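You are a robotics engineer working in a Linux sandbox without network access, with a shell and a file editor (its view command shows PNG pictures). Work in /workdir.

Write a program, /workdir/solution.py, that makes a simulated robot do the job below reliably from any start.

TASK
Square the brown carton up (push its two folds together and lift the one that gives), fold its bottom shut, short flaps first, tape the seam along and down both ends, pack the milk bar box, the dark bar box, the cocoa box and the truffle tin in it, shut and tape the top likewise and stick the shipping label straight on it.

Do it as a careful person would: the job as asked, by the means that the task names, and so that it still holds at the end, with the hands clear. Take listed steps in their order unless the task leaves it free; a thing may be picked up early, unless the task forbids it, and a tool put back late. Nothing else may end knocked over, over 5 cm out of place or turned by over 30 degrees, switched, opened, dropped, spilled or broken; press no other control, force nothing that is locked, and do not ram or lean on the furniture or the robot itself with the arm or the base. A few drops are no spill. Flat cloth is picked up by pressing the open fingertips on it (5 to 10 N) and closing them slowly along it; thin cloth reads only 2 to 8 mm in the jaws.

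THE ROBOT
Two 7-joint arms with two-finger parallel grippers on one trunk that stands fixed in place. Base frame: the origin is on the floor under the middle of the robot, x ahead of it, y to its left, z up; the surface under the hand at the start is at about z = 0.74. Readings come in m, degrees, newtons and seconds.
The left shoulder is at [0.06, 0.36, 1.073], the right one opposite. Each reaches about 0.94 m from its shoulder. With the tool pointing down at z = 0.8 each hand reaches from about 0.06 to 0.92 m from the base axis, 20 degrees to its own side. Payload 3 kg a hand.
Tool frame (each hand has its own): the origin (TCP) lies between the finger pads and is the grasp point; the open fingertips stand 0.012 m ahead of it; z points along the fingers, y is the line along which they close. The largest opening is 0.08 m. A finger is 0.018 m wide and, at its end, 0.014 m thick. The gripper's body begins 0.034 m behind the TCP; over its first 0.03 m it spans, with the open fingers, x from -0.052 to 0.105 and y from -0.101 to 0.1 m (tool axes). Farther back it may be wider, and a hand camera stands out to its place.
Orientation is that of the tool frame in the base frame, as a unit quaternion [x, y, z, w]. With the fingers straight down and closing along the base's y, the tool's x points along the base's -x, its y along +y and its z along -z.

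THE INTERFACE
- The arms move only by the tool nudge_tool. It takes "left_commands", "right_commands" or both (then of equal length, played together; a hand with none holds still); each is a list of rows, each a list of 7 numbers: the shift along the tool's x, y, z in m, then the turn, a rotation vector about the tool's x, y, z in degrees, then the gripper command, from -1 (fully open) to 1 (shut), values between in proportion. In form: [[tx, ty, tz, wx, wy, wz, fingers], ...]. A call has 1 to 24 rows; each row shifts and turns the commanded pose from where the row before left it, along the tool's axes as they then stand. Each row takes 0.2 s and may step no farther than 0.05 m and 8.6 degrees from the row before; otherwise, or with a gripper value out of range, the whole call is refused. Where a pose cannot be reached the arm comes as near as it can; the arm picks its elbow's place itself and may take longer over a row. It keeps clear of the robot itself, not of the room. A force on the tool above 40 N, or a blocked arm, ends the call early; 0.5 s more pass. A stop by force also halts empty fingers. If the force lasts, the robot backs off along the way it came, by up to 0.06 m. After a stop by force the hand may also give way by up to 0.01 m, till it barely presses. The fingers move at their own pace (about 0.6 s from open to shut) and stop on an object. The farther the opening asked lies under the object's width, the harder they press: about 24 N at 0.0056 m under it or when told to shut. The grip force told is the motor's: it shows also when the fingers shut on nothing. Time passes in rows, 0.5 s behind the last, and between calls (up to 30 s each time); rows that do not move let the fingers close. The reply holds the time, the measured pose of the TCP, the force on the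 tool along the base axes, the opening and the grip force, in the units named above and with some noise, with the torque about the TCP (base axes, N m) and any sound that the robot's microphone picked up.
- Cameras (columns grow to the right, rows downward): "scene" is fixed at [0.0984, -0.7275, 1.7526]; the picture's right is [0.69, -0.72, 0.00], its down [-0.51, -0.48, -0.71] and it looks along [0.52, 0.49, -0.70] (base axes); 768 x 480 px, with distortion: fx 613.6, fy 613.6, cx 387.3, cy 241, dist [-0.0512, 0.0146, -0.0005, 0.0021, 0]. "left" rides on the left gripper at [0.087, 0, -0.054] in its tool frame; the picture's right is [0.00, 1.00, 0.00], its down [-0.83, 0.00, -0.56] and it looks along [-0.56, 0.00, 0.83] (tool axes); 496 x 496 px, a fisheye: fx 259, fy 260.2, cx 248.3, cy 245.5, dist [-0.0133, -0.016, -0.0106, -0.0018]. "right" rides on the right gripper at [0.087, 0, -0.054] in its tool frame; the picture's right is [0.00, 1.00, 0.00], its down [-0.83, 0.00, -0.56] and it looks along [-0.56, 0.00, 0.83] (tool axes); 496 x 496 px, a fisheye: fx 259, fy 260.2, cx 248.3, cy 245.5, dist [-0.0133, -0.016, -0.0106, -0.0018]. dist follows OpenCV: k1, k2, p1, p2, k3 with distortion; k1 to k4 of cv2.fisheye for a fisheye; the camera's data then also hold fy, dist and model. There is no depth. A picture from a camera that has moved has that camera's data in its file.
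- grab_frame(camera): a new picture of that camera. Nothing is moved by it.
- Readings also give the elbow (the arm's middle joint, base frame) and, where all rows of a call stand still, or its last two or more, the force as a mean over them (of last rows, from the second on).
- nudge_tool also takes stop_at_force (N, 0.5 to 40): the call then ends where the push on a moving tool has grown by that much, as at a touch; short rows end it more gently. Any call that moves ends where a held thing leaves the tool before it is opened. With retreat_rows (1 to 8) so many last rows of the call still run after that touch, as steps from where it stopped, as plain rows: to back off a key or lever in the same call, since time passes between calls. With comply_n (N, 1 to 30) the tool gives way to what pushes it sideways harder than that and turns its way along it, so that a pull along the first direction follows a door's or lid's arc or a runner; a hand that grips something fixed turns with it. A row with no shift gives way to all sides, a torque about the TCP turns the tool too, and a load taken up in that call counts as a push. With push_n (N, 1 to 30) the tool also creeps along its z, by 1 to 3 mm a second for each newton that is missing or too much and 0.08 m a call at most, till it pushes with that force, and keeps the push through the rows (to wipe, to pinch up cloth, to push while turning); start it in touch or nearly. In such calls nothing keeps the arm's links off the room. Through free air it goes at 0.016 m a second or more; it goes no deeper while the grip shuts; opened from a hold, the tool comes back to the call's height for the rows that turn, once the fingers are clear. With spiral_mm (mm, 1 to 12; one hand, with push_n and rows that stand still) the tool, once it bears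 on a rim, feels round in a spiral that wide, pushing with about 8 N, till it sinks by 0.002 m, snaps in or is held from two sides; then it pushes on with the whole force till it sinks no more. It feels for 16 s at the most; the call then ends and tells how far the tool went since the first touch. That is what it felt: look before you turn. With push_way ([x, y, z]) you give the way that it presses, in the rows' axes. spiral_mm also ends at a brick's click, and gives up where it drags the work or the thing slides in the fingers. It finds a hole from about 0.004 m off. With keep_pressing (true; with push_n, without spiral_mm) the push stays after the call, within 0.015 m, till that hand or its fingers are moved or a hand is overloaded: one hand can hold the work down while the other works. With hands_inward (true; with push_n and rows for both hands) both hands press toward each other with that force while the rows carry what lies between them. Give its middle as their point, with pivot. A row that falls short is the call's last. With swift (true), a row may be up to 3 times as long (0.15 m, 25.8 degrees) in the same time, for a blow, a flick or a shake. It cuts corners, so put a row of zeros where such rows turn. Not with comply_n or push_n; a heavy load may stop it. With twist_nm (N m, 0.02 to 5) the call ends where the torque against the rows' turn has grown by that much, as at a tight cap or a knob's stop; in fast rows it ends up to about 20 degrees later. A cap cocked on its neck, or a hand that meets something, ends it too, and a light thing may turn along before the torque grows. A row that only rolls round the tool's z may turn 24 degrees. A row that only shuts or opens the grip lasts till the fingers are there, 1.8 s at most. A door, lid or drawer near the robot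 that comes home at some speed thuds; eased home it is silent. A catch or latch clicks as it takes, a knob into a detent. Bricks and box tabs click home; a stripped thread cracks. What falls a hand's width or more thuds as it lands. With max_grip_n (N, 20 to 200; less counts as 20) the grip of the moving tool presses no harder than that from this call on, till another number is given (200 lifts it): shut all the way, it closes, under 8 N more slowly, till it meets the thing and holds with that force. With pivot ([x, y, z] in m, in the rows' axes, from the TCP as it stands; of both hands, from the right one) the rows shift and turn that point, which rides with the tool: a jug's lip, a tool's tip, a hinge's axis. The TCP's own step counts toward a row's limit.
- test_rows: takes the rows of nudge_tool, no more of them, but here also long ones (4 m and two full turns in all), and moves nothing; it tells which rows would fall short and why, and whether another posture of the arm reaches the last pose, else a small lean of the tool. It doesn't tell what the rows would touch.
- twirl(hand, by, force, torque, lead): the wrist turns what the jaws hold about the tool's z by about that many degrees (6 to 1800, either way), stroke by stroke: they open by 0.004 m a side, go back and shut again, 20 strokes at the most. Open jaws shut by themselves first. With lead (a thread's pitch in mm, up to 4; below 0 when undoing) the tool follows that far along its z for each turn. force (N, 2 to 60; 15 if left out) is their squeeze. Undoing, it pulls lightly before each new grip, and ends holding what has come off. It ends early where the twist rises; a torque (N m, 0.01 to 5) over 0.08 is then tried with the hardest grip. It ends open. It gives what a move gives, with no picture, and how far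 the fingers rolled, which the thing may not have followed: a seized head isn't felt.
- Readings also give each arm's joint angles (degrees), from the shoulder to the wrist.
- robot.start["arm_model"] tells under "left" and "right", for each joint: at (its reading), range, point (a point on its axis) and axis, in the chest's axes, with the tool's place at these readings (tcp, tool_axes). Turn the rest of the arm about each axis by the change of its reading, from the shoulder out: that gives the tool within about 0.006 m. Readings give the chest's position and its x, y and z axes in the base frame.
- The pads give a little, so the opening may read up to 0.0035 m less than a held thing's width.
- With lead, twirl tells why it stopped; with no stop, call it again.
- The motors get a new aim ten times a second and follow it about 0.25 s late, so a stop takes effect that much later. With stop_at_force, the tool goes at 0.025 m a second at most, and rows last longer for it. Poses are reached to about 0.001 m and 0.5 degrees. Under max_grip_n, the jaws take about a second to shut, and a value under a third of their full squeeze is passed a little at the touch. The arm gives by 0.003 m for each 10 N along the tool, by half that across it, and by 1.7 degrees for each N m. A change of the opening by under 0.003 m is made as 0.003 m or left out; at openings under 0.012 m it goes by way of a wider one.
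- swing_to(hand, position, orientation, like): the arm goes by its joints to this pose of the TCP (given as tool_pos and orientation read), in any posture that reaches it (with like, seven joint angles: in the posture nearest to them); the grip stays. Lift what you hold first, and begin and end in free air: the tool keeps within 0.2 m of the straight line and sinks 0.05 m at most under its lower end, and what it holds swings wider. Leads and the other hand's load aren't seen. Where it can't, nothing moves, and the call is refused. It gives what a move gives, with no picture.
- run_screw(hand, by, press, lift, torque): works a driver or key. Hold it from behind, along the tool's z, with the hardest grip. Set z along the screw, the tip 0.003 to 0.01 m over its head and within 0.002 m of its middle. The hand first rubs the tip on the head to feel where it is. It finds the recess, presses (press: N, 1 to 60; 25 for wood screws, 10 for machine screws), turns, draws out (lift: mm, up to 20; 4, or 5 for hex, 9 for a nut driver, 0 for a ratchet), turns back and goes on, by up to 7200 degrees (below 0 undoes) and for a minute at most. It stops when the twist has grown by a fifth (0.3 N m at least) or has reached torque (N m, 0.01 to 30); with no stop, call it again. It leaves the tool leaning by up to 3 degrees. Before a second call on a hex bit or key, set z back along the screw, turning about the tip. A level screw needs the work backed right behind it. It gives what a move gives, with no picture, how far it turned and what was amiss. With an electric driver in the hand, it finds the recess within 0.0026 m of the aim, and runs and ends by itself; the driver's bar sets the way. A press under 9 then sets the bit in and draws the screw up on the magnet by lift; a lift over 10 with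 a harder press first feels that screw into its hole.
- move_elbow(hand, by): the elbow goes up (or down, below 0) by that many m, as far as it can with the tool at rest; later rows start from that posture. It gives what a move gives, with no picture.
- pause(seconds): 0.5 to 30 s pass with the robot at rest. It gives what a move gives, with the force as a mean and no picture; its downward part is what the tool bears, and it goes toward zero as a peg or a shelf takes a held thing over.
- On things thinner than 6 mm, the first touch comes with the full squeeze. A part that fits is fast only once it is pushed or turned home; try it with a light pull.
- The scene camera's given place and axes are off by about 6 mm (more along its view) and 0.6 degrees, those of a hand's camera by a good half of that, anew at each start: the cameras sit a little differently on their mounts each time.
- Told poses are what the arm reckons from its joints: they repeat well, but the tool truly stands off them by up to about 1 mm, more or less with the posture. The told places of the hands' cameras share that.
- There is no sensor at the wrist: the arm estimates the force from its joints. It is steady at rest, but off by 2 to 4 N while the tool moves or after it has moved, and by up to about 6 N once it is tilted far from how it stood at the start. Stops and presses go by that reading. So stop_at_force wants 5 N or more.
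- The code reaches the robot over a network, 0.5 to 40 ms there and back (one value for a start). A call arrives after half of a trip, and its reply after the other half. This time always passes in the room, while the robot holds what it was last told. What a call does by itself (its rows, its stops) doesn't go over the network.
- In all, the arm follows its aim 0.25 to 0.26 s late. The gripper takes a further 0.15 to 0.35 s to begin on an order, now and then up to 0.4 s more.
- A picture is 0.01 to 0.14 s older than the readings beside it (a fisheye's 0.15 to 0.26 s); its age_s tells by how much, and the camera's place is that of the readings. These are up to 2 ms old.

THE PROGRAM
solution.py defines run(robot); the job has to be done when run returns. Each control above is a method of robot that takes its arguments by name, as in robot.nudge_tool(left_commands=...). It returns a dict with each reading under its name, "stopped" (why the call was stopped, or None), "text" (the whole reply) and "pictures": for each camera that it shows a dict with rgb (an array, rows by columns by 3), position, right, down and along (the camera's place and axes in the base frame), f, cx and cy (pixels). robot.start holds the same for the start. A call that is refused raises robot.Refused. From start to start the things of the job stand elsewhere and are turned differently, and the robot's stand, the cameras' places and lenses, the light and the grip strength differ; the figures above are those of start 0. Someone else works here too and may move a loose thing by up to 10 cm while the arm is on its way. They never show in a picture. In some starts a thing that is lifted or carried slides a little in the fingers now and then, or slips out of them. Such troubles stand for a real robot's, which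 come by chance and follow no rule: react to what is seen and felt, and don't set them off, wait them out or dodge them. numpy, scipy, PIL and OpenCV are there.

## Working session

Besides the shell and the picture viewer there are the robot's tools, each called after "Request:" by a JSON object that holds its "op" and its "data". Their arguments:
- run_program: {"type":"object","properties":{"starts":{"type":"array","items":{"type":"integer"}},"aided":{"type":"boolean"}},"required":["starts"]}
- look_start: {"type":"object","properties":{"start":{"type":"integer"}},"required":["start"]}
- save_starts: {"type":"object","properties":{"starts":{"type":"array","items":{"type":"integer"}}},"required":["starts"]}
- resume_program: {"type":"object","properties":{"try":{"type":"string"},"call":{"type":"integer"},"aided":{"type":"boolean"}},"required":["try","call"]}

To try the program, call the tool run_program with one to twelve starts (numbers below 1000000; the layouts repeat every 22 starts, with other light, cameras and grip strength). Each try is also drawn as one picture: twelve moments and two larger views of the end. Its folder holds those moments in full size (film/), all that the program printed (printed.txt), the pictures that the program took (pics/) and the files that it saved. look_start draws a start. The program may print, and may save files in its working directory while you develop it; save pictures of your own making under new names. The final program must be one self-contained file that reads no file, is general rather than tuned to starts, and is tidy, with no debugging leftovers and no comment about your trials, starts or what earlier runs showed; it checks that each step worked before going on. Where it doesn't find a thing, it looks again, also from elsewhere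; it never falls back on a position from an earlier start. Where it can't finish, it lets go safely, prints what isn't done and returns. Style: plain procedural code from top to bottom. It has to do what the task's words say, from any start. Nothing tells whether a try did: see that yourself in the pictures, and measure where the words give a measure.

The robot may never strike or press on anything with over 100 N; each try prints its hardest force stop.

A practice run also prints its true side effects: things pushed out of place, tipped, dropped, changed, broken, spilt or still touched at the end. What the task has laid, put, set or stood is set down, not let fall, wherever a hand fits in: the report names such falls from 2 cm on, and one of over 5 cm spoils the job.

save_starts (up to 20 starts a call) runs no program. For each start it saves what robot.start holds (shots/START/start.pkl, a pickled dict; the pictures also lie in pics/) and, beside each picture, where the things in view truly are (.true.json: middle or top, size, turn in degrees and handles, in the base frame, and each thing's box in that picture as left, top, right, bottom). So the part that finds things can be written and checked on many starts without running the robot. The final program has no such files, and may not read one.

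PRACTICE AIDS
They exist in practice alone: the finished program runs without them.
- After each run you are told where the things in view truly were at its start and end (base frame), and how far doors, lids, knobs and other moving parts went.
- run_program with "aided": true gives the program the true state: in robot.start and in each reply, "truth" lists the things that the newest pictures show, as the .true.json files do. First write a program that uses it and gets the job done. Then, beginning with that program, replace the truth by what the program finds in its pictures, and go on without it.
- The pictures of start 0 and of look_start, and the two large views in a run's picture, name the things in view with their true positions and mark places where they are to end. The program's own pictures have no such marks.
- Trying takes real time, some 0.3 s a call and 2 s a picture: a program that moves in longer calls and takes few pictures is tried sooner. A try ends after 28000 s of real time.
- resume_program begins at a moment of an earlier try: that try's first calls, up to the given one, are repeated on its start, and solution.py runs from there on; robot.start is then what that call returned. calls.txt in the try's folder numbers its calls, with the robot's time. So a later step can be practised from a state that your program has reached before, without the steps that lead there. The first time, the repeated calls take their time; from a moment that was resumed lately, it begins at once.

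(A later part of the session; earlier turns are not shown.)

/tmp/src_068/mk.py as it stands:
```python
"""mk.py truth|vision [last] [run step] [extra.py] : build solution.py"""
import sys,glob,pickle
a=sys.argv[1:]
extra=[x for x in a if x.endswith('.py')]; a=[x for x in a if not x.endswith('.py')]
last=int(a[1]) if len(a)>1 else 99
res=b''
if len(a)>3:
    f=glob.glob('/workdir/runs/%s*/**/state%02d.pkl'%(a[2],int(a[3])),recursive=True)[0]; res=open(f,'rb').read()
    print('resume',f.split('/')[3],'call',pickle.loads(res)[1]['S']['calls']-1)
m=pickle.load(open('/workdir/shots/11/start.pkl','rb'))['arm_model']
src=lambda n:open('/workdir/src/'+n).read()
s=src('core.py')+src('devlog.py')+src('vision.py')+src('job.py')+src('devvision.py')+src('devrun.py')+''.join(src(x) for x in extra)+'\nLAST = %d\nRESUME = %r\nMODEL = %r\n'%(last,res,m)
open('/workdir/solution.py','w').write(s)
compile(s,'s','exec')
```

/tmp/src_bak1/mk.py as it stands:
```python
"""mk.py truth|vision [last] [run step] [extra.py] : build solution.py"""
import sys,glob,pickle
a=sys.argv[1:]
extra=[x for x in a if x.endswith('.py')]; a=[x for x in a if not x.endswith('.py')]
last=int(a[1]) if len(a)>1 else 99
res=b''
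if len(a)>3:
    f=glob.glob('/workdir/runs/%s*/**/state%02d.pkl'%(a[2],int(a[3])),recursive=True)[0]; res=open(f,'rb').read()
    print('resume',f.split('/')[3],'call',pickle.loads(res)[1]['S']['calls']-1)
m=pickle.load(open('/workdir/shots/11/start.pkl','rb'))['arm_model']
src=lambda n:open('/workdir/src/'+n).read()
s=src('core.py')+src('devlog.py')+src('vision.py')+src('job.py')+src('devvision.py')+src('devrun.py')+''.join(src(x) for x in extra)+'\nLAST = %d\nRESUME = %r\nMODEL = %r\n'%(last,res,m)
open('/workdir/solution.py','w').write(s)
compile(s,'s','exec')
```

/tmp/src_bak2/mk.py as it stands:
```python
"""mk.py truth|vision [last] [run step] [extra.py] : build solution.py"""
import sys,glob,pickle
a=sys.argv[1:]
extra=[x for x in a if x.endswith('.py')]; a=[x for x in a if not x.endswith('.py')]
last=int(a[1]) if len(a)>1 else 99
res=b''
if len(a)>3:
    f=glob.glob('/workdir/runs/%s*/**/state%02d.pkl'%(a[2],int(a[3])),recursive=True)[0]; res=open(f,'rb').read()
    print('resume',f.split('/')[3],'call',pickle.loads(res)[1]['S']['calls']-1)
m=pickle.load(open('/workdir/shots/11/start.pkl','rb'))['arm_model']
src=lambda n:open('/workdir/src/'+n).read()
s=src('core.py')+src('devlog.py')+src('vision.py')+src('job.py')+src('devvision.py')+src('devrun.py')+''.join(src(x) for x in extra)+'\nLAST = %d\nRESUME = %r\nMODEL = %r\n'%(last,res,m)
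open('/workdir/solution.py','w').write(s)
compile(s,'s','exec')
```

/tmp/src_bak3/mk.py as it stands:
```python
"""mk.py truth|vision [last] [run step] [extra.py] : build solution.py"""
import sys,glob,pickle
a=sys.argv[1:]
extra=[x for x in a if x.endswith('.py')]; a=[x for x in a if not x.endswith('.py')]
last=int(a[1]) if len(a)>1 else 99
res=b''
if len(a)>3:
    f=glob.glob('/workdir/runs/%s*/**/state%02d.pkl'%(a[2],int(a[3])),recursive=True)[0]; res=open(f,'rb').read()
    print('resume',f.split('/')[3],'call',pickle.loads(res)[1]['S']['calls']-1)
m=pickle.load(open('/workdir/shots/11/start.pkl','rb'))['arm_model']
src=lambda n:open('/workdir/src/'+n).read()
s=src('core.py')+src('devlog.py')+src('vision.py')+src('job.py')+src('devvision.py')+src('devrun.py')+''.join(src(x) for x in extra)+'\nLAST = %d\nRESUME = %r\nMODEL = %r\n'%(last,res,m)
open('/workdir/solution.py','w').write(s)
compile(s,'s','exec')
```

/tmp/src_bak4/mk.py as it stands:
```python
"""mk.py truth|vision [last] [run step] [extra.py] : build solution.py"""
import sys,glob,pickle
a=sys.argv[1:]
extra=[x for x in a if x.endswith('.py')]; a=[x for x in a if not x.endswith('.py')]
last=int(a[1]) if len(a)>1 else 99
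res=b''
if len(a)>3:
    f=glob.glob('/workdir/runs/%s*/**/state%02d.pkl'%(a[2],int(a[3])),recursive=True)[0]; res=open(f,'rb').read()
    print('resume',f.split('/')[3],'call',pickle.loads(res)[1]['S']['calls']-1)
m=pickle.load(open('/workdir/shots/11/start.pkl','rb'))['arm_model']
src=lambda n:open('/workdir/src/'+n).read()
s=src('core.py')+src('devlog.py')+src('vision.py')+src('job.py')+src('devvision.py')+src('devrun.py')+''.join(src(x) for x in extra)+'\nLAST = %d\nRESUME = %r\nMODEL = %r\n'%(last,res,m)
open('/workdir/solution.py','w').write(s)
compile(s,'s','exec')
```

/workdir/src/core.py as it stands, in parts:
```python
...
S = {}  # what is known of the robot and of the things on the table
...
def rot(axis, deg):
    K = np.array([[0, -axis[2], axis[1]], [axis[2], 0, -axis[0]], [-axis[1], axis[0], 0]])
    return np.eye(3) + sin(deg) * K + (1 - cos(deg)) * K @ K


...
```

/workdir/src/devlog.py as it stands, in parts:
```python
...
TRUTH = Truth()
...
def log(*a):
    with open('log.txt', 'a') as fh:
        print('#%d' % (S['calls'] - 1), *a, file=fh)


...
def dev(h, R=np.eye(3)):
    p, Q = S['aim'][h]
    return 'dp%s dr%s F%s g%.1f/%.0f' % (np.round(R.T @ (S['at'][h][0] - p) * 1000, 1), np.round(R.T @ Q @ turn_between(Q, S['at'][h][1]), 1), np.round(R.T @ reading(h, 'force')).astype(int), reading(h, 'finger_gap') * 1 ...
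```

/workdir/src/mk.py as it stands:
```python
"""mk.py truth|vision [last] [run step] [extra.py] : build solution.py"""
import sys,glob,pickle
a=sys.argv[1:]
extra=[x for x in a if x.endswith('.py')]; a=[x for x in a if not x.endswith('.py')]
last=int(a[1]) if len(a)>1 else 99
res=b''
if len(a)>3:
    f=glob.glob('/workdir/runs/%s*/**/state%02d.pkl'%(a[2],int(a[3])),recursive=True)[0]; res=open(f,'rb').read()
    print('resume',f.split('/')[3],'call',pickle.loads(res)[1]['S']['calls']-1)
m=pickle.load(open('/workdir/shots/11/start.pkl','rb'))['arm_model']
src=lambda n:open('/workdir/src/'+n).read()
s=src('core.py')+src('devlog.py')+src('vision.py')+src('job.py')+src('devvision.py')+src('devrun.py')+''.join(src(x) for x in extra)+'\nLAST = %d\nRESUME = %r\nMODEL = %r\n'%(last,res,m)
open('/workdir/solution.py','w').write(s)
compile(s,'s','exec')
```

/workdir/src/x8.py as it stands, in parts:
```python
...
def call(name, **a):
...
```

```bash
cd /workdir; grep -n -m3 -B6 -A2 "TROUBLE" runs/094_start53/log.txt | cut -c1-210 | head -14; echo; grep -v "MOVED brown" runs/094_start54/log.txt | grep -A22 "step 12" | cut -c1-210; echo; grep -B4 -A1 "TROUBLE" runs/094_start58/log.txt | grep -v ">>" | sed 's/a move was.*//' | cut -c1-210; grep -h "felt" runs/094_*/log.txt | cut -c1-150
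```

```text
70-#372 held off [-1.4  0.4 -0.7] tilt 22 true 22
71-#377 inside dark bar box ['0.174', '0.119', '0.021', '0.000'] [0.59, -0.144, 0.765] 0
72-#385 box (0.648 -0.176 -33) e(0.6 0.4 0.1) q0.93 a92 [-46 -43 -32 -39] true a88 [-45, -43, -32, -39]
73-#385 === step 11 packing the cocoa box t=634
74-#402 placed cocoa box 0 0.2 dp[0.3 0.1 1.2] dr[-0.1 -0.2 -0.2] F[ 2 -1  0] g51.2/26 [0.637, -0.192, 0.778] 24
75-#402 held off [ 1.5 -0.9  0.1] tilt 24 true 24
76:#404 TROUBLE expect:23 < route:217 < travel:225 < lies_inside:1750 < pack:1758 < attempt:1889 the left arm cannot reach a pose
77-#404 dp[0.1 0.1 0.2] dr[-0.1 -0.2  0.2] F[1 0 1] g62.1/0 [33 50  3 58 28 68 81] dp[-0.2  0.  -0.1] dr[0.1 0.  0.2] F[ 1 -1  0] g80.0/0 [  0 -23   3 140   7  57 -45]
78-#405 KB=90 KT=-32 FB=90 FT=-39 LB=90 LT=-43 LW=88 RB=90 RT=-45 {'brown': ([0.608, -0.242, 0.792], 147.0, 90), 'milk ': ([0.684, -0.224, 0.765], -125.0, 0), 'dark ': ([0.59, -0.144, 0.765], -126.0, 0), 'cocoa
79-#414 box (0.648 -0.176 -33) e(0.7 0.3 0.2) q0.92 a92 [-46 -42 -32 -39] true a88 [-45, -43, -32, -39]
80:#414 TROUBLE expect:23 < route:217 < travel:225 < lies_inside:1750 < pack:1758 < attempt:1889 the left arm cannot reach a pose
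81-#414 dp[0.5 0.2 0.3] dr[-0.1  0.1  0. ] F[1 0 1] g80.0/0 [ 32   1   8 114   0  55  -4] dp[-0.2 -0.3  0.2] dr[0.4 0.2 0.1] F[-1  0  0] g80.0/0 [  0 -22   2 139   7  57 -46]
82-#415 KT=-32 FB=90 FT=-39 LT=-43 LW=88 RB=90 RT=-45 {'brown': ([0.608, -0.242, 0.792], 147.0, 90), 'milk ': ([0.684, -0.224, 0.765], -125.0, 0), 'dark ': ([0.59, -0.144, 0.765], -126.0, 0), 'cocoa': ([0.64, -
83-#424 box (0.648 -0.176 -33) e(0.2 0.1 0.1) q0.96 a92 [-45 -44 -32 -39] true a88 [-45, -43, -32, -39]

#461 === step 12 packing the truffle tin t=778
#475 >> heard: thud
#475 >> stopped in row 6 (left hand): the held thing left the tool; the commanded pose is now the measured one
#475 TROUBLE expect:23 < go:184 < go_one:194 < stow:1733 < pack:1768 < attempt:1889 a move was stopped: stopped in row 6 (left hand): the held thing left the tool; the commanded pose is now the measured one
#475 dp[0. 0. 0.] dr[0. 0. 0.] F[-1 -2 -1] g2.5/0 [ 40  37 -12  80  25  64  71] dp[-0.4 -0.7  0.2] dr[0. 0. 0.] F[ 0 -1  0] g80.0/0 [  0 -24   4 140   8  57 -46]
#476 KB=90 KT=-29 FB=90 FT=-39 LT=-44 LW=88 RB=90 RT=-44 {'brown': ([0.597, -0.234, 0.792], 143.0, 90), 'milk ': ([0.68, -0.219, 0.765], 53.0, 0), 'dark ': ([0.587, -0.148, 0.765], -127.0, 0), 'cocoa': ([0.635,
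#486 box (0.641 -0.171 -37) e(0.4 -0.8 -0.1) q0.92 a93 [-45 -44 -30 -36] true a88 [-44, -44, -29, -39]
#489 inside truffle tin ['0.176', '0.096', '0.183', '0.000'] [0.674, 0.005, 0.758] 0
#499 fallen (0, 1, 2) None [ 0.675  0.005 -6.996] q0.87
#499 fallen (0, 1, 2) 0.01 [  0.673  -0.003  -4.324  -0.009  16.05  -27.517] q0.77
#499 fallen (0, 1, 2) 0.036 [  0.677  -0.003  -6.708  -0.011   2.041 -18.579] q0.78
#499 move truffle tin [ 0.675  0.005 -6.996] -> None
#499 TROUBLE expect:23 < pack:1766 < attempt:1889 the truffle tin lies where it cannot be taken
#499 dp[-0.1 -0.1  0.1] dr[-0.  -0.1  0.1] F[-1  0  0] g79.5/0 [ 24  20  -7  96   0  66 -32] dp[ 0.   0.1 -0.1] dr[0. 0. 0.] F[ 0  0 -1] g80.0/0 [  0 -24   3 140   8  57 -46]
#500 KT=-29 FT=-39 LT=-44 LW=88 RB=90 RT=-44 {'brown': ([0.597, -0.234, 0.792], 143.0, 90), 'milk ': ([0.68, -0.219, 0.765], 53.0, 0), 'dark ': ([0.587, -0.148, 0.765], -127.0, 0), 'cocoa': ([0.635, -0.179, 0.7
#509 box (0.641 -0.171 -37) e(0.5 -1.0 -0.1) q0.94 a93 [-45 -44 -30 -38] true a88 [-44, -44, -29, -39]
#513 move truffle tin [ 0.675  0.005 -6.076] -> None
#513 TROUBLE expect:23 < pack:1766 < attempt:1889 the truffle tin lies where it cannot be taken
#513 dp[ 0.   0.  -1.3] dr[0.  0.1 0.1] F[ 0 -1 -1] g79.5/0 [29 21 -9 92  7 77 17] dp[ 0.  -0.2 -0.1] dr[0.1 0.  0. ] F[ 1 -1  0] g80.0/0 [  0 -24   3 140   8  57 -45]
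#514 KB=90 KT=-29 FT=-39 LT=-44 RB=90 RT=-44 {'brown': ([0.597, -0.234, 0.792], 143.0, 90), 'milk ': ([0.68, -0.219, 0.765], 53.0, 0), 'dark ': ([0.587, -0.148, 0.765], -127.0, 0), 'cocoa': ([0.635, -0.179, 0.7
#523 box (0.641 -0.171 -37) e(0.5 -0.7 0.0) q0.96 a93 [-45 -44 -29 -40] true a88 [-44, -44, -29, -39]
#527 truff (0.673 0.011 -16) e(-1.1 5.6 0.0) q0.70
#527 move truffle tin [  0.673   0.011 -15.987] -> None

#101 lying (0.642 -0.213 17) e(1.9 0.5 -0.1) q0.98 a2
#108 lying (0.641 -0.214 17) e(1.1 -0.5 0.0) q0.76 a2
#110 felt [0.4 1. ] dp[-0.6 -0.3  2.9] dr[-0.2 -0.  -0.1] F[-1 -3  5] g80.0/0 dp[0.1 0.4 3. ] dr[-0.1 -0.1 -0.3] F[-2  2  6] g79.8/0
#113 TROUBLE expect:23 < go:184 < go_both:198 < open_flat:916 < erect:972 < attempt:1889 
#113 dp[-0.1 -0.4 -1.3] dr[-0.2 -0.1  0.1] F[ 0 -1  2] g80.0/0 [ 24  52  13  89 -18  41 -26] dp[-0.4  0.2 -0.2] dr[ 0.3 -0.   0. ] F[0 0 0] g80.0/0 [ -13   47    0   95    0   36 -119]
--
#127 lying (0.644 -0.215 16) e(2.7 0.8 0.1) q0.95 a1
#134 lying (0.643 -0.216 16) e(1.6 -0.4 0.1) q0.81 a2
#136 felt [0.5 1. ] dp[ 0.3 -0.4  3. ] dr[-0.2 -0.   0.3] F[-1  0  6] g80.0/0 dp[1.3 0.2 3. ] dr[-0.3 -0.2  0.1] F[-1 -2  6] g80.0/0
#139 TROUBLE expect:23 < go:184 < go_both:198 < open_flat:916 < erect:972 < attempt:1889 
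#139 dp[ 0.1  0.3 -0.9] dr[-0.1  0.1  0.1] F[ 1 -2  0] g80.0/0 [ 24  52  14  88 -18  42 -27] dp[0.2 0.9 0.3] dr[0.2 0.  0.1] F[-1 -1  0] g80.0/0 [ -14   47    0   95   -2   35 -117]
--
#153 lying (0.643 -0.217 15) e(2.2 1.2 -0.2) q0.96 a2
#160 lying (0.642 -0.219 15) e(1.7 0.1 -0.3) q0.80 a2
#162 felt [0.5 1. ] dp[ 1. -0.  3.] dr[ 0.1 -0.1  0. ] F[ 0 -1  5] g79.8/0 dp[0.8 0.6 3. ] dr[-0.2 -0.  -0.3] F[0 0 7] g79.8/0
#165 TROUBLE expect:23 < go:184 < go_both:198 < open_flat:916 < erect:972 < attempt:1889 
#165 dp[ 0.7 -0.1 -1. ] dr[-0.2 -0.1 -0. ] F[ 0 -2  3] g80.0/0 [ 25  53  13  87 -17  42 -28] dp[ 0.6  0.  -0.1] dr[ 0.1  0.1 -0.1] F[0 0 1] g80.0/0 [ -16   47    2   95   -3   36 -116]
#104 felt [-0.3  0.4] dp[-0.4  0.8  2.2] dr[ 0.  -0.  -0.2] F[-1  2  6] g80.0/0 dp[1.6 0.1 2.4] dr[-0.2 -0.  -0.1] F[-3  0  6] g80.0/0
#100 felt [0.5 0.3] dp[0.5 1.  3. ] dr[ 0.  -0.3  0.5] F[-1  2  5] g79.3/0 dp[ 1.  -0.1  2.3] dr[0.  0.  0.1] F[-5  1  6] g80.0/0
#114 felt [-0.5  0.2] dp[0.3 0.8 2. ] dr[ 0.  0. -0.] F[0 1 3] g80.0/0 dp[0.2 0.9 2.2] dr[-0.3 -0.  -0.2] F[-3  0  7] g80.0/0
#96 felt [-0.6  0.2] dp[0.2 0.4 1.9] dr[-0.2 -0.  -0.1] F[-2  1  1] g79.8/0 dp[ 1.3 -0.2  2.2] dr[ 0.  -0.  -0.1] F[0 1 6] g79.7/0
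#84 felt [-0.8  0.4] dp[0.2 1.1 1.7] dr[ 0.1 -0.1 -0.1] F[-1  1  4] g79.9/0 dp[ 0.7 -0.3  2.4] dr[-0.  0.  0.] F[-1  0  5] g79.9/0
#132 felt [-0.2  0.4] dp[-0.5 -0.6  2.3] dr[-0.  -0.2  0.1] F[ 1 -3  3] g79.6/0 dp[1.  0.1 2.4] dr[-0.2  0.   0.1] F[-3  1  5] g79.9/0
#110 felt [0.4 1. ] dp[-0.6 -0.3  2.9] dr[-0.2 -0.  -0.1] F[-1 -3  5] g80.0/0 dp[0.1 0.4 3. ] dr[-0.1 -0.1 -0.3] F[-2  2  6] g79.8/0
#136 felt [0.5 1. ] dp[ 0.3 -0.4  3. ] dr[-0.2 -0.   0.3] F[-1  0  6] g80.0/0 dp[1.3 0.2 3. ] dr[-0.3 -0.2  0.1] F[-1 -2  6] g80.0/0
#162 felt [0.5 1. ] dp[ 1. -0.  3.] dr[ 0.1 -0.1  0. ] F[ 0 -1  5] g79.8/0 dp[0.8 0.6 3. ] dr[-0.2 -0.  -0.3] F[0 0 7] g79.8/0
#188 felt [0.4 0.9] dp[0.7 0.  2.9] dr[-0.2 -0.  -0.1] F[-1  1  7] g79.8/0 dp[-0.3  0.3  2.9] dr[-0.1 -0.1  0.2] F[-2 -2  8] g80.0/0
#80 felt [-0.2  0.4] dp[1.  0.1 2.3] dr[-0.2  0.   0.1] F[1 0 4] g79.8/0 dp[ 0.4 -0.4  2.4] dr[-0.2  0.  -0.1] F[0 0 4] g80.0/0
#80 felt [-0.2  0.5] dp[0.7 0.4 2.3] dr[-0.3 -0.   0.1] F[-1  3  4] g79.7/0 dp[0.1 0.2 2.5] dr[-0.2 -0.   0.1] F[-2 -1  6] g80.0/0
#80 felt [-0.5 -0.2] dp[1.2 1.  2. ] dr[0.3 0.  0.4] F[-1  0  6] g79.4/0 dp[-1.1 -0.3  1.8] dr[-0.1  0.1 -0.1] F[-2  0  5] g80.0/0
#80 felt [1.1 0.5] dp[0.4 0.1 3.6] dr[-0.1 -0.1  0.3] F[-2  3  9] g80.0/0 dp[-0.6 -0.1  2.5] dr[ 0.  -0.   0.2] F[0 0 5] g80.0/0
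#92 felt [-0.3 -0.4] dp[ 0.2 -0.1  2.2] dr[ 0.2  0.  -0.1] F[0 2 4] g79.9/0 dp[0.3 0.1 1.6] dr[-0.2 -0.  -0. ] F[-1  4  3] g79.9/0
```

```bash
cd /workdir; cat > src/x10.py <<'E'


_go_both = go_both


def go_both(*pairs, **k):
    if S.get('phase') == 2 and len(pairs) > 40 and not S.get('did'):
        S['did'] = 1
        R = rot(Z, S['lying'][0][2])
        log('a2', dev('left', R), dev('right', R))
        for i in range(0, 18, 3):
            _go_both(*pairs[i:i + 3], **k)
            call('grab_frame', camera='scene')
            log('a%.0f' % (2 + 1.1 * (i + 2)), dev('left', R), dev('right', R), 'true', 180 - TRUTH['brown carton back wall']['now'], TRUTH['brown carton']['tilt'])
        return _go_both(*pairs[18:], **k)
    return _go_both(*pairs, **k)
E
python3 src/mk.py vision 3 x10.py; grep -h "lying (" runs/094_start5[2-9]/log.txt runs/094_start6*/log.txt | grep "q0.[678].* a[0-4]$" | cut -c1-70 | head -30
```

```text
#25 lying (0.664 -0.250 29) e(-0.5 -0.1 -0.2) q0.84 a2
#95 lying (0.646 -0.211 15) e(-1.6 -1.2 -0.2) q0.88 a3
#102 lying (0.647 -0.211 15) e(0.1 -0.4 -0.3) q0.75 a2
#25 lying (0.710 -0.140 23) e(0.5 0.6 0.0) q0.85 a1
#98 lying (0.648 -0.206 15) e(1.1 -0.5 -0.2) q0.89 a2
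#112 lying (0.650 -0.213 15) e(0.9 -0.2 -0.4) q0.65 a1
#25 lying (0.725 -0.201 5) e(1.6 -0.8 -0.5) q0.85 a3
#94 lying (0.651 -0.212 5) e(-2.7 -2.8 -0.5) q0.70 a3
#82 lying (0.654 -0.208 4) e(0.5 1.2 -0.1) q0.79 a1
#130 lying (0.657 -0.211 -0) e(-1.1 -1.1 0.1) q0.71 a2
#25 lying (0.674 -0.283 33) e(2.9 -1.0 -0.3) q0.89 a3
#108 lying (0.641 -0.214 17) e(1.1 -0.5 0.0) q0.76 a2
#134 lying (0.643 -0.216 16) e(1.6 -0.4 0.1) q0.81 a2
#160 lying (0.642 -0.219 15) e(1.7 0.1 -0.3) q0.80 a2
#186 lying (0.641 -0.220 15) e(1.3 0.5 -0.1) q0.78 a2
#78 lying (0.658 -0.214 -1) e(-1.2 -1.8 0.1) q0.71 a3
#78 lying (0.651 -0.207 5) e(0.7 -0.8 -0.1) q0.73 a2
#78 lying (0.658 -0.208 1) e(0.4 -0.1 -0.4) q0.79 a2
#78 lying (0.659 -0.209 1) e(-0.0 -2.3 -0.1) q0.75 a2
#90 lying (0.654 -0.208 5) e(0.9 -0.2 -0.7) q0.78 a2
```

Request:
{"op": "run_program", "data": {"starts": [58,59,52], "aided": true}}

```text
start 58: the program ran to its end; ended at 263 s after 181 calls; force stops 0; side effects: none; picture: runs/095_start58/film.png
truly, at the start (base frame, m): brown carton middle [0.672, -0.282, 0.742], turned -57.0 degrees; milk bar box middle [0.676, -0.032, 0.758], turned -86.0 degrees; brown carton inside top [0.634, -0.307, 0.818], turned -57.0 degrees; dark bar box middle [0.762, 0.002, 0.758], turned 98.0 degrees; cocoa box middle [0.817, 0.198, 0.758], turned 51.0 degrees; truffle tin middle [0.679, 0.141, 0.758], turned -85.0 degrees; shipping label middle [0.863, 0.006, 0.815], turned -106.0 degrees; brown carton left bottom flap middle [0.581, -0.3, 0.748], turned to 0.0 degrees (shut 90.0, open 0.0); brown carton left wall middle [0.652, -0.253, 0.748], turned to 2.0 degrees (shut 90.0, open 0.0); brown carton front bottom flap middle [0.597, -0.331, 0.742], turned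 to 0.0 degrees (shut 90.0, open 0.0); brown carton left top flap middle [0.723, -0.206, 0.748], turned to 0.0 degrees (shut 90.0, open 0.0); brown carton front top flap middle [0.746, -0.233, 0.742], turned to 0.0 degrees (shut 90.0, open 0.0); brown carton back bottom flap middle [0.68, -0.456, 0.751], turned to 0.0 degrees (shut 90.0, open 0.0); brown carton back wall middle [0.754, -0.407, 0.751], turned to 178.0 degrees (shut 90.0, open 0.0); brown carton right bottom flap middle [0.703, -0.483, 0.744], turned to -0.0 degrees (shut 90.0, open 0.0)
truly, at the end (base frame, m): brown carton middle [0.596, -0.232, 0.866], turned -45.0 degrees; milk bar box middle [0.605, 0.082, 0.758], turned -56.0 degrees; dark bar box middle [0.788, 0.075, 0.758], turned 98.0 degrees; cocoa box middle [0.813, 0.197, 0.758], turned 81.0 degrees; truffle tin middle [0.679, 0.141, 0.758], turned -85.0 degrees; shipping label middle [0.863, 0.006, 0.815], turned -106.0 degrees; brown carton left bottom flap middle [0.595, -0.147, 0.951], turned to 0.0 degrees (shut 90.0, open 0.0); brown carton front bottom flap middle [0.596, -0.232, 0.955], turned to 0.1 degrees (shut 90.0, open 0.0); brown carton left wall middle [0.594, -0.147, 0.866], turned to 48.3 degrees (shut 90.0, open 0.0); brown carton right bottom flap middle [0.75, -0.306, 0.951], turned to -0.0 degrees (shut 90.0, open 0.0); brown carton back bottom flap middle [0.749, -0.221, 0.955], turned to -0.4 degrees (shut 90.0, open 0.0); brown carton right wall middle [0.75, -0.306, 0.866], turned to 48.3 degrees (shut 90.0, open 0.0); brown carton back wall middle [0.749, -0.221, 0.866], turned to 131.7 degrees (shut 90.0, open 0.0); brown carton left top flap middle [0.594, -0.147, 0.782], turned to -0.0 degrees (shut 90.0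, open 0.0); brown carton front top flap middle [0.597, -0.232, 0.778], turned to 1.3 degrees (shut 90.0, open 0.0); brown carton right top flap middle [0.75, -0.306, 0.782], turned to 0.2 degrees (shut 90.0, open 0.0)
truly, parts that move: brown carton left bottom flap turns from 90 (shut) to 0 (open) degrees: 0 at the start, 0 to 0 on the way, 0 at the end; brown carton left wall turns from 90 (shut) to 0 (open) degrees: 2 at the start, 2 to 96.6 on the way, 48.3 at the end; brown carton front bottom flap turns from 90 (shut) to 0 (open) degrees: 0 at the start, 0 to 0.1 on the way, 0.1 at the end; brown carton left top flap turns from 90 (shut) to 0 (open) degrees: 0 at the start, 0 to 0.1 on the way, -0 at the end; brown carton front top flap turns from 90 (shut) to 0 (open) degrees: 0 at the start, 0 to 1.8 on the way, 1.3 at the end; brown carton back bottom flap turns from 90 (shut) to 0 (open) degrees: 0 at the start, -7.9 to 0 on the way, -0.4 at the end; brown carton back wall turns from 90 (shut) to 0 (open) degrees: 178 at the start, 83.4 to 178 on the way, 131.7 at the end; brown carton right bottom flap turns from 90 (shut) to 0 (open) degrees: -0 at the start, -0 to -0 on the way, -0 at the end
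The carton is packed, taped and labelled.

start 59: the program ran to its end; ended at 194 s after 137 calls; force stops 0; side effects: none; picture: runs/095_start59/film.png
truly, at the start (base frame, m): brown carton middle [0.733, -0.249, 0.742], turned -105.0 degrees; milk bar box middle [0.612, -0.054, 0.758], turned 168.0 degrees; brown carton inside top [0.69, -0.237, 0.818], turned -105.0 degrees; dark bar box middle [0.629, 0.101, 0.758], turned 88.0 degrees; cocoa box middle [0.759, 0.147, 0.758], turned 29.0 degrees; truffle tin middle [0.753, 0.037, 0.758], turned 132.0 degrees; shipping label middle [0.858, -0.004, 0.815], turned -89.0 degrees; brown carton back bottom flap middle [0.608, -0.37, 0.751], turned to 0.0 degrees (shut 90.0, open 0.0); brown carton front bottom flap middle [0.647, -0.225, 0.742], turned to 0.0 degrees (shut 90.0, open 0.0); brown carton left bottom flap middle [0.66, -0.192, 0.748], turned to 0.0 degrees (shut 90.0, open 0.0); brown carton right bottom flap middle [0.602, -0.404, 0.744], turned to -0.0 degrees (shut 90.0, open 0.0); brown carton back wall middle [0.693, -0.393, 0.751], turned to 178.0 degrees (shut 90.0, open 0.0); brown carton left wall middle [0.742, -0.215, 0.748], turned to 2.0 degrees (shut 90.0, open 0.0); brown carton right wall middle [0.684, -0.427, 0.744], turned to 2.0 degrees (shut 90.0, open 0.0); brown carton back top flap middle [0.779, -0.417, 0.751], turned to 0.0 degrees (shut 90.0, open 0.0); brown carton front top flap middle [0.819, -0.272, 0.742], turned to 0.0 degrees (shut 90.0, open 0.0)
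truly, at the end (base frame, m): brown carton middle [0.595, -0.233, 0.866], turned -45.0 degrees; milk bar box middle [0.604, 0.222, 0.758], turned 169.0 degrees; dark bar box middle [0.629, 0.101, 0.758], turned 88.0 degrees; cocoa box middle [0.759, 0.147, 0.758], turned 29.0 degrees; truffle tin middle [0.753, 0.037, 0.758], turned 132.0 degrees; shipping label middle [0.858, -0.004, 0.815], turned -89.0 degrees; brown carton left bottom flap middle [0.593, -0.149, 0.951], turned to 0.0 degrees (shut 90.0, open 0.0); brown carton front bottom flap middle [0.595, -0.233, 0.955], turned to 0.1 degrees (shut 90.0, open 0.0); brown carton left wall middle [0.593, -0.149, 0.866], turned to 47.9 degrees (shut 90.0, open 0.0); brown carton right bottom flap middle [0.749, -0.308, 0.951], turned to -0.0 degrees (shut 90.0, open 0.0); brown carton back bottom flap middle [0.747, -0.223, 0.955], turned to -0.2 degrees (shut 90.0, open 0.0); brown carton right wall middle [0.749, -0.308, 0.866], turned to 47.9 degrees (shut 90.0, open 0.0); brown carton back wall middle [0.747, -0.223, 0.866], turned to 132.1 degrees (shut 90.0, open 0.0); brown carton left top flap middle [0.593, -0.149, 0.782], turned to -0.1 degrees (shut 90.0, open 0.0); brown carton front top flap middle [0.595, -0.233, 0.778], turned to 1.4 degrees (shut 90.0, open 0.0); brown carton right top flap middle [0.749, -0.308, 0.782], turned to 0.3 degrees (shut 90.0, open 0.0)
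truly, parts that move: brown carton back bottom flap turns from 90 (shut) to 0 (open) degrees: 0 at the start, -7.2 to 0.4 on the way, -0.2 at the end; brown carton front bottom flap turns from 90 (shut) to 0 (open) degrees: 0 at the start, 0 to 0.1 on the way, 0.1 at the end; brown carton left bottom flap turns from 90 (shut) to 0 (open) degrees: 0 at the start, 0 to 0 on the way, 0 at the end; brown carton right bottom flap turns from 90 (shut) to 0 (open) degrees: -0 at the start, -0 to -0 on the way, -0 at the end; brown carton back wall turns from 90 (shut) to 0 (open) degrees: 178 at the start, 83.4 to 178 on the way, 132.1 at the end; brown carton left wall turns from 90 (shut) to 0 (open) degrees: 2 at the start, 2 to 96.6 on the way, 47.9 at the end; brown carton right wall turns from 90 (shut) to 0 (open) degrees: 2 at the start, 2 to 96.6 on the way, 47.9 at the end; brown carton back top flap turns from 90 (shut) to 0 (open) degrees: 0 at the start, 0 to 0.1 on the way, 0.1 at the end
The carton is packed, taped and labelled.

start 52: the program ran to its end; ended at 251 s after 173 calls; force stops 0; side effects: none; picture: runs/095_start52/film.png
truly, at the start (base frame, m): brown carton middle [0.664, -0.25, 0.742], turned -61.0 degrees; milk bar box middle [0.599, 0.072, 0.758], turned -100.0 degrees; brown carton inside top [0.625, -0.271, 0.818], turned -61.0 degrees; dark bar box middle [0.808, 0.117, 0.758], turned 159.0 degrees; cocoa box middle [0.691, 0.033, 0.758], turned -112.0 degrees; truffle tin middle [0.793, -0.021, 0.758], turned -18.0 degrees; shipping label middle [0.91, -0.05, 0.815], turned -101.0 degrees; brown carton left wall middle [0.647, -0.219, 0.748], turned to 2.0 degrees (shut 90.0, open 0.0); brown carton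 left bottom flap middle [0.572, -0.26, 0.748], turned to 0.0 degrees (shut 90.0, open 0.0); brown carton front bottom flap middle [0.586, -0.293, 0.742], turned to 0.0 degrees (shut 90.0, open 0.0); brown carton left top flap middle [0.721, -0.178, 0.748], turned to 0.0 degrees (shut 90.0, open 0.0); brown carton back wall middle [0.737, -0.381, 0.751], turned to 178.0 degrees (shut 90.0, open 0.0); brown carton back bottom flap middle [0.659, -0.424, 0.751], turned to 0.0 degrees (shut 90.0, open 0.0); brown carton front top flap middle [0.741, -0.206, 0.742], turned to 0.0 degrees (shut 90.0, open 0.0); brown carton right wall middle [0.754, -0.411, 0.744], turned to 2.0 degrees (shut 90.0, open 0.0); brown carton back top flap middle [0.814, -0.337, 0.751], turned to 0.0 degrees (shut 90.0, open 0.0)
truly, at the end (base frame, m): brown carton middle [0.594, -0.231, 0.866], turned -45.0 degrees; milk bar box middle [0.599, 0.072, 0.758], turned -100.0 degrees; dark bar box middle [0.808, 0.117, 0.758], turned 159.0 degrees; cocoa box middle [0.698, 0.087, 0.758], turned -81.0 degrees; truffle tin middle [0.836, 0.211, 0.758], turned -17.0 degrees; shipping label middle [0.91, -0.05, 0.815], turned -101.0 degrees; brown carton left bottom flap middle [0.593, -0.147, 0.951], turned to 0.0 degrees (shut 90.0, open 0.0); brown carton front bottom flap middle [0.594, -0.231, 0.955], turned to 0.1 degrees (shut 90.0, open 0.0); brown carton left wall middle [0.593, -0.147, 0.866], turned to 47.4 degrees (shut 90.0, open 0.0); brown carton right bottom flap middle [0.747, -0.307, 0.951], turned to -0.0 degrees (shut 90.0, open 0.0); brown carton back bottom flap middle [0.746, -0.223, 0.955], turned to -0.0 degrees (shut 90.0, open 0.0); brown carton right wall middle [0.747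, -0.307, 0.866], turned to 47.4 degrees (shut 90.0, open 0.0); brown carton back wall middle [0.746, -0.223, 0.866], turned to 132.6 degrees (shut 90.0, open 0.0); brown carton left top flap middle [0.593, -0.147, 0.782], turned to -0.1 degrees (shut 90.0, open 0.0); brown carton front top flap middle [0.594, -0.23, 0.778], turned to 1.4 degrees (shut 90.0, open 0.0); brown carton right top flap middle [0.747, -0.307, 0.782], turned to 0.2 degrees (shut 90.0, open 0.0)
truly, parts that move: brown carton left wall turns from 90 (shut) to 0 (open) degrees: 2 at the start, 2 to 96.7 on the way, 47.4 at the end; brown carton left bottom flap turns from 90 (shut) to 0 (open) degrees: 0 at the start, 0 to 0 on the way, 0 at the end; brown carton front bottom flap turns from 90 (shut) to 0 (open) degrees: 0 at the start, 0 to 0.1 on the way, 0.1 at the end; brown carton left top flap turns from 90 (shut) to 0 (open) degrees: 0 at the start, -0.1 to 0 on the way, -0.1 at the end; brown carton back wall turns from 90 (shut) to 0 (open) degrees: 178 at the start, 83.3 to 178 on the way, 132.6 at the end; brown carton back bottom flap turns from 90 (shut) to 0 (open) degrees: 0 at the start, -7.5 to 0.1 on the way, -0 at the end; brown carton front top flap turns from 90 (shut) to 0 (open) degrees: 0 at the start, 0 to 1.8 on the way, 1.4 at the end; brown carton right wall turns from 90 (shut) to 0 (open) degrees: 2 at the start, 2 to 96.7 on the way, 47.4 at the end
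The carton is packed, taped and labelled.
```

```bash
cd /workdir; for s in 58 59 52; do grep -h "^#[0-9]* a[0-9]\|TROUBLE\|felt" runs/095_start$s/log.txt | cut -c1-190; echo; done
```

```text
#138 felt [0.4 0.8] dp[ 1.  -0.6  2.9] dr[-0.2 -0.  -0. ] F[0 0 6] g79.8/0 dp[ 0.8 -0.7  2.8] dr[-0.2 -0.   0.1] F[-3 -1  9] g79.6/0
#140 a2 dp[ 6.2 12.7 -0.4] dr[ 1.1  0.  -0.3] F[-1 32  9] g80.0/0 dp[ -3.  -19.3   2.9] dr[-1.1  0.1 -0.4] F[ -2 -34   1] g80.0/0
#142 a4 dp[ 6.1 12.6 -0.4] dr[ 1.1  0.  -0.3] F[-1 33  8] g80.0/0 dp[ -3.  -18.9   2.9] dr[-1.1  0.1 -0.4] F[ -1 -32   1] g80.0/0 true 5.400000000000006 0
#144 a8 dp[ 6.  12.3 -0.4] dr[ 1.   0.  -0.3] F[-1 32  8] g80.0/0 dp[ -2.9 -18.6   4. ] dr[-1.1  0.1 -0.3] F[ -1 -32   3] g80.0/0 true 9.199999999999989 0
#146 a11 dp[ 5.4 10.7 -0.4] dr[ 0.7 -0.  -0.3] F[ 0 28  6] g80.0/0 dp[ -2.1 -16.4   3.6] dr[-0.9 -0.1 -0.2] F[ -2 -29   4] g80.0/0 true 13.0 0
#148 a14 dp[ 4.9  8.3 -0.4] dr[ 0.7 -0.  -0.2] F[ 0 23  5] g80.0/0 dp[ -1.7 -12.8   3.7] dr[-0.6 -0.   0.1] F[ -1 -25   4] g80.0/0 true 18.099999999999994 0
#150 a17 dp[ 3.5  6.5 -0.4] dr[ 0.5 -0.1 -0.1] F[ 1 17  4] g80.0/0 dp[ -0.8 -10.3   3.1] dr[-0.5  0.1  0.3] F[ -2 -18   2] g80.0/0 true 21.19999999999999 0
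#152 a21 dp[ 2.5  5.  -0.3] dr[ 0.3 -0.   0.1] F[ 1 11  2] g80.0/0 dp[-0.7 -8.   2.5] dr[-0.3 -0.1  0.4] F[ -1 -14   2] g80.0/0 true 24.19999999999999 0

#94 felt [-0.2  0.4] dp[ 0.2 -1.   2.3] dr[-0.  -0.2 -0.1] F[ 2 -2  3] g79.5/0 dp[ 0.1 -0.3  2.4] dr[-0.2  0.  -0.3] F[-3  1  8] g80.0/0
#96 a2 dp[ 5.5 14.6 -0.4] dr[ 1.1  0.  -0.3] F[ 1 34  6] g79.8/0 dp[ -1.1 -17.2  -0. ] dr[-0.9 -0.2 -0.4] F[  0 -31  -1] g80.0/0
#98 a4 dp[ 5.5 14.5 -0.4] dr[ 1.1  0.  -0.4] F[ 2 33  5] g79.8/0 dp[ -1.4 -16.9   0.6] dr[-1.  -0.3 -0.4] F[  1 -32   0] g80.0/0 true 4.800000000000011 0
#100 a8 dp[ 5.5 14.3 -0.4] dr[ 1.1  0.  -0.3] F[ 1 33  5] g79.8/0 dp[ -1.  -16.9   1.2] dr[-1.  -0.3 -0.4] F[ -1 -30   2] g80.0/0 true 8.300000000000011 0
#102 a11 dp[ 5.6 12.8 -0.4] dr[ 1.   0.  -0.3] F[ 2 30  5] g79.8/0 dp[  0.1 -14.6   1.7] dr[-0.9 -0.4 -0.4] F[  1 -27   1] g80.0/0 true 12.199999999999989 0
#104 a14 dp[ 4.9 10.4 -0.5] dr[ 0.8  0.  -0.2] F[ 3 25  4] g80.0/0 dp[ -0.4 -12.    2.1] dr[-0.7 -0.4 -0.3] F[  0 -23   3] g80.0/0 true 16.5 0
#106 a17 dp[ 2.9  8.3 -0.4] dr[ 0.6  0.  -0.1] F[ 2 20  4] g79.8/0 dp[-0.2 -9.9  1.7] dr[-0.6 -0.4 -0.2] F[  1 -19   3] g80.0/0 true 19.80000000000001 0
#108 a21 dp[ 2.4  6.3 -0.6] dr[ 0.5  0.  -0.1] F[ 2 16  3] g79.8/0 dp[-0.1 -7.5  1.9] dr[-0.5 -0.3 -0.3] F[  1 -16   2] g80.0/0 true 23.19999999999999 0

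#130 felt [-0.5  0.3] dp[ 0.9 -0.5  2. ] dr[-0.   0.   0.3] F[0 2 7] g79.9/0 dp[ 0.7 -0.6  2.3] dr[-0.2 -0.  -0.3] F[0 0 5] g79.9/0
#132 a2 dp[ 5.8 12.  -0.3] dr[ 1.1  0.  -0.3] F[ 0 35 11] g80.0/0 dp[ -2.9 -18.8   2.7] dr[-1.3 -0.1 -0.3] F[ -1 -32  -1] g80.0/0
#134 a4 dp[ 5.7 11.8 -0.3] dr[ 1.   0.  -0.3] F[ 0 35 11] g80.0/0 dp[ -2.7 -18.5   2.9] dr[-1.4 -0.1 -0.3] F[ -2 -33   0] g80.0/0 true 5.400000000000006 0
#136 a8 dp[ 5.7 11.6 -0.3] dr[ 1.   0.  -0.3] F[ 0 35 11] g80.0/0 dp[ -2.4 -18.2   3.7] dr[-1.4 -0.1 -0.3] F[ -1 -31   2] g80.0/0 true 9.099999999999994 0
#138 a11 dp[ 5.3  9.8 -0.3] dr[ 0.8  0.  -0.1] F[ 0 30  9] g80.0/0 dp[ -1.7 -16.1   4.3] dr[-1.3 -0.2 -0.1] F[ -1 -27   3] g80.0/0 true 13.099999999999994 0
#140 a14 dp[ 3.9  8.3 -0.2] dr[ 0.7 -0.  -0.1] F[ 1 23  6] g80.0/0 dp[ -1.4 -13.4   3.7] dr[-1.1 -0.3 -0.1] F[  0 -21   4] g80.0/0 true 16.30000000000001 0
#142 a17 dp[ 3.7  6.1 -0.2] dr[0.6 0.  0. ] F[ 1 19  5] g80.0/0 dp[ -1.2 -11.    3.8] dr[-1.  -0.2 -0.1] F[ -1 -18   3] g80.0/0 true 19.69999999999999 0
#144 a21 dp[ 2.2  4.  -0.4] dr[ 0.3 -0.   0. ] F[ 1 14  4] g80.0/0 dp[-1.1 -8.4  2.8] dr[-0.8 -0.   0. ] F[  0 -14   2] g80.0/0 true 23.900000000000006 0
```

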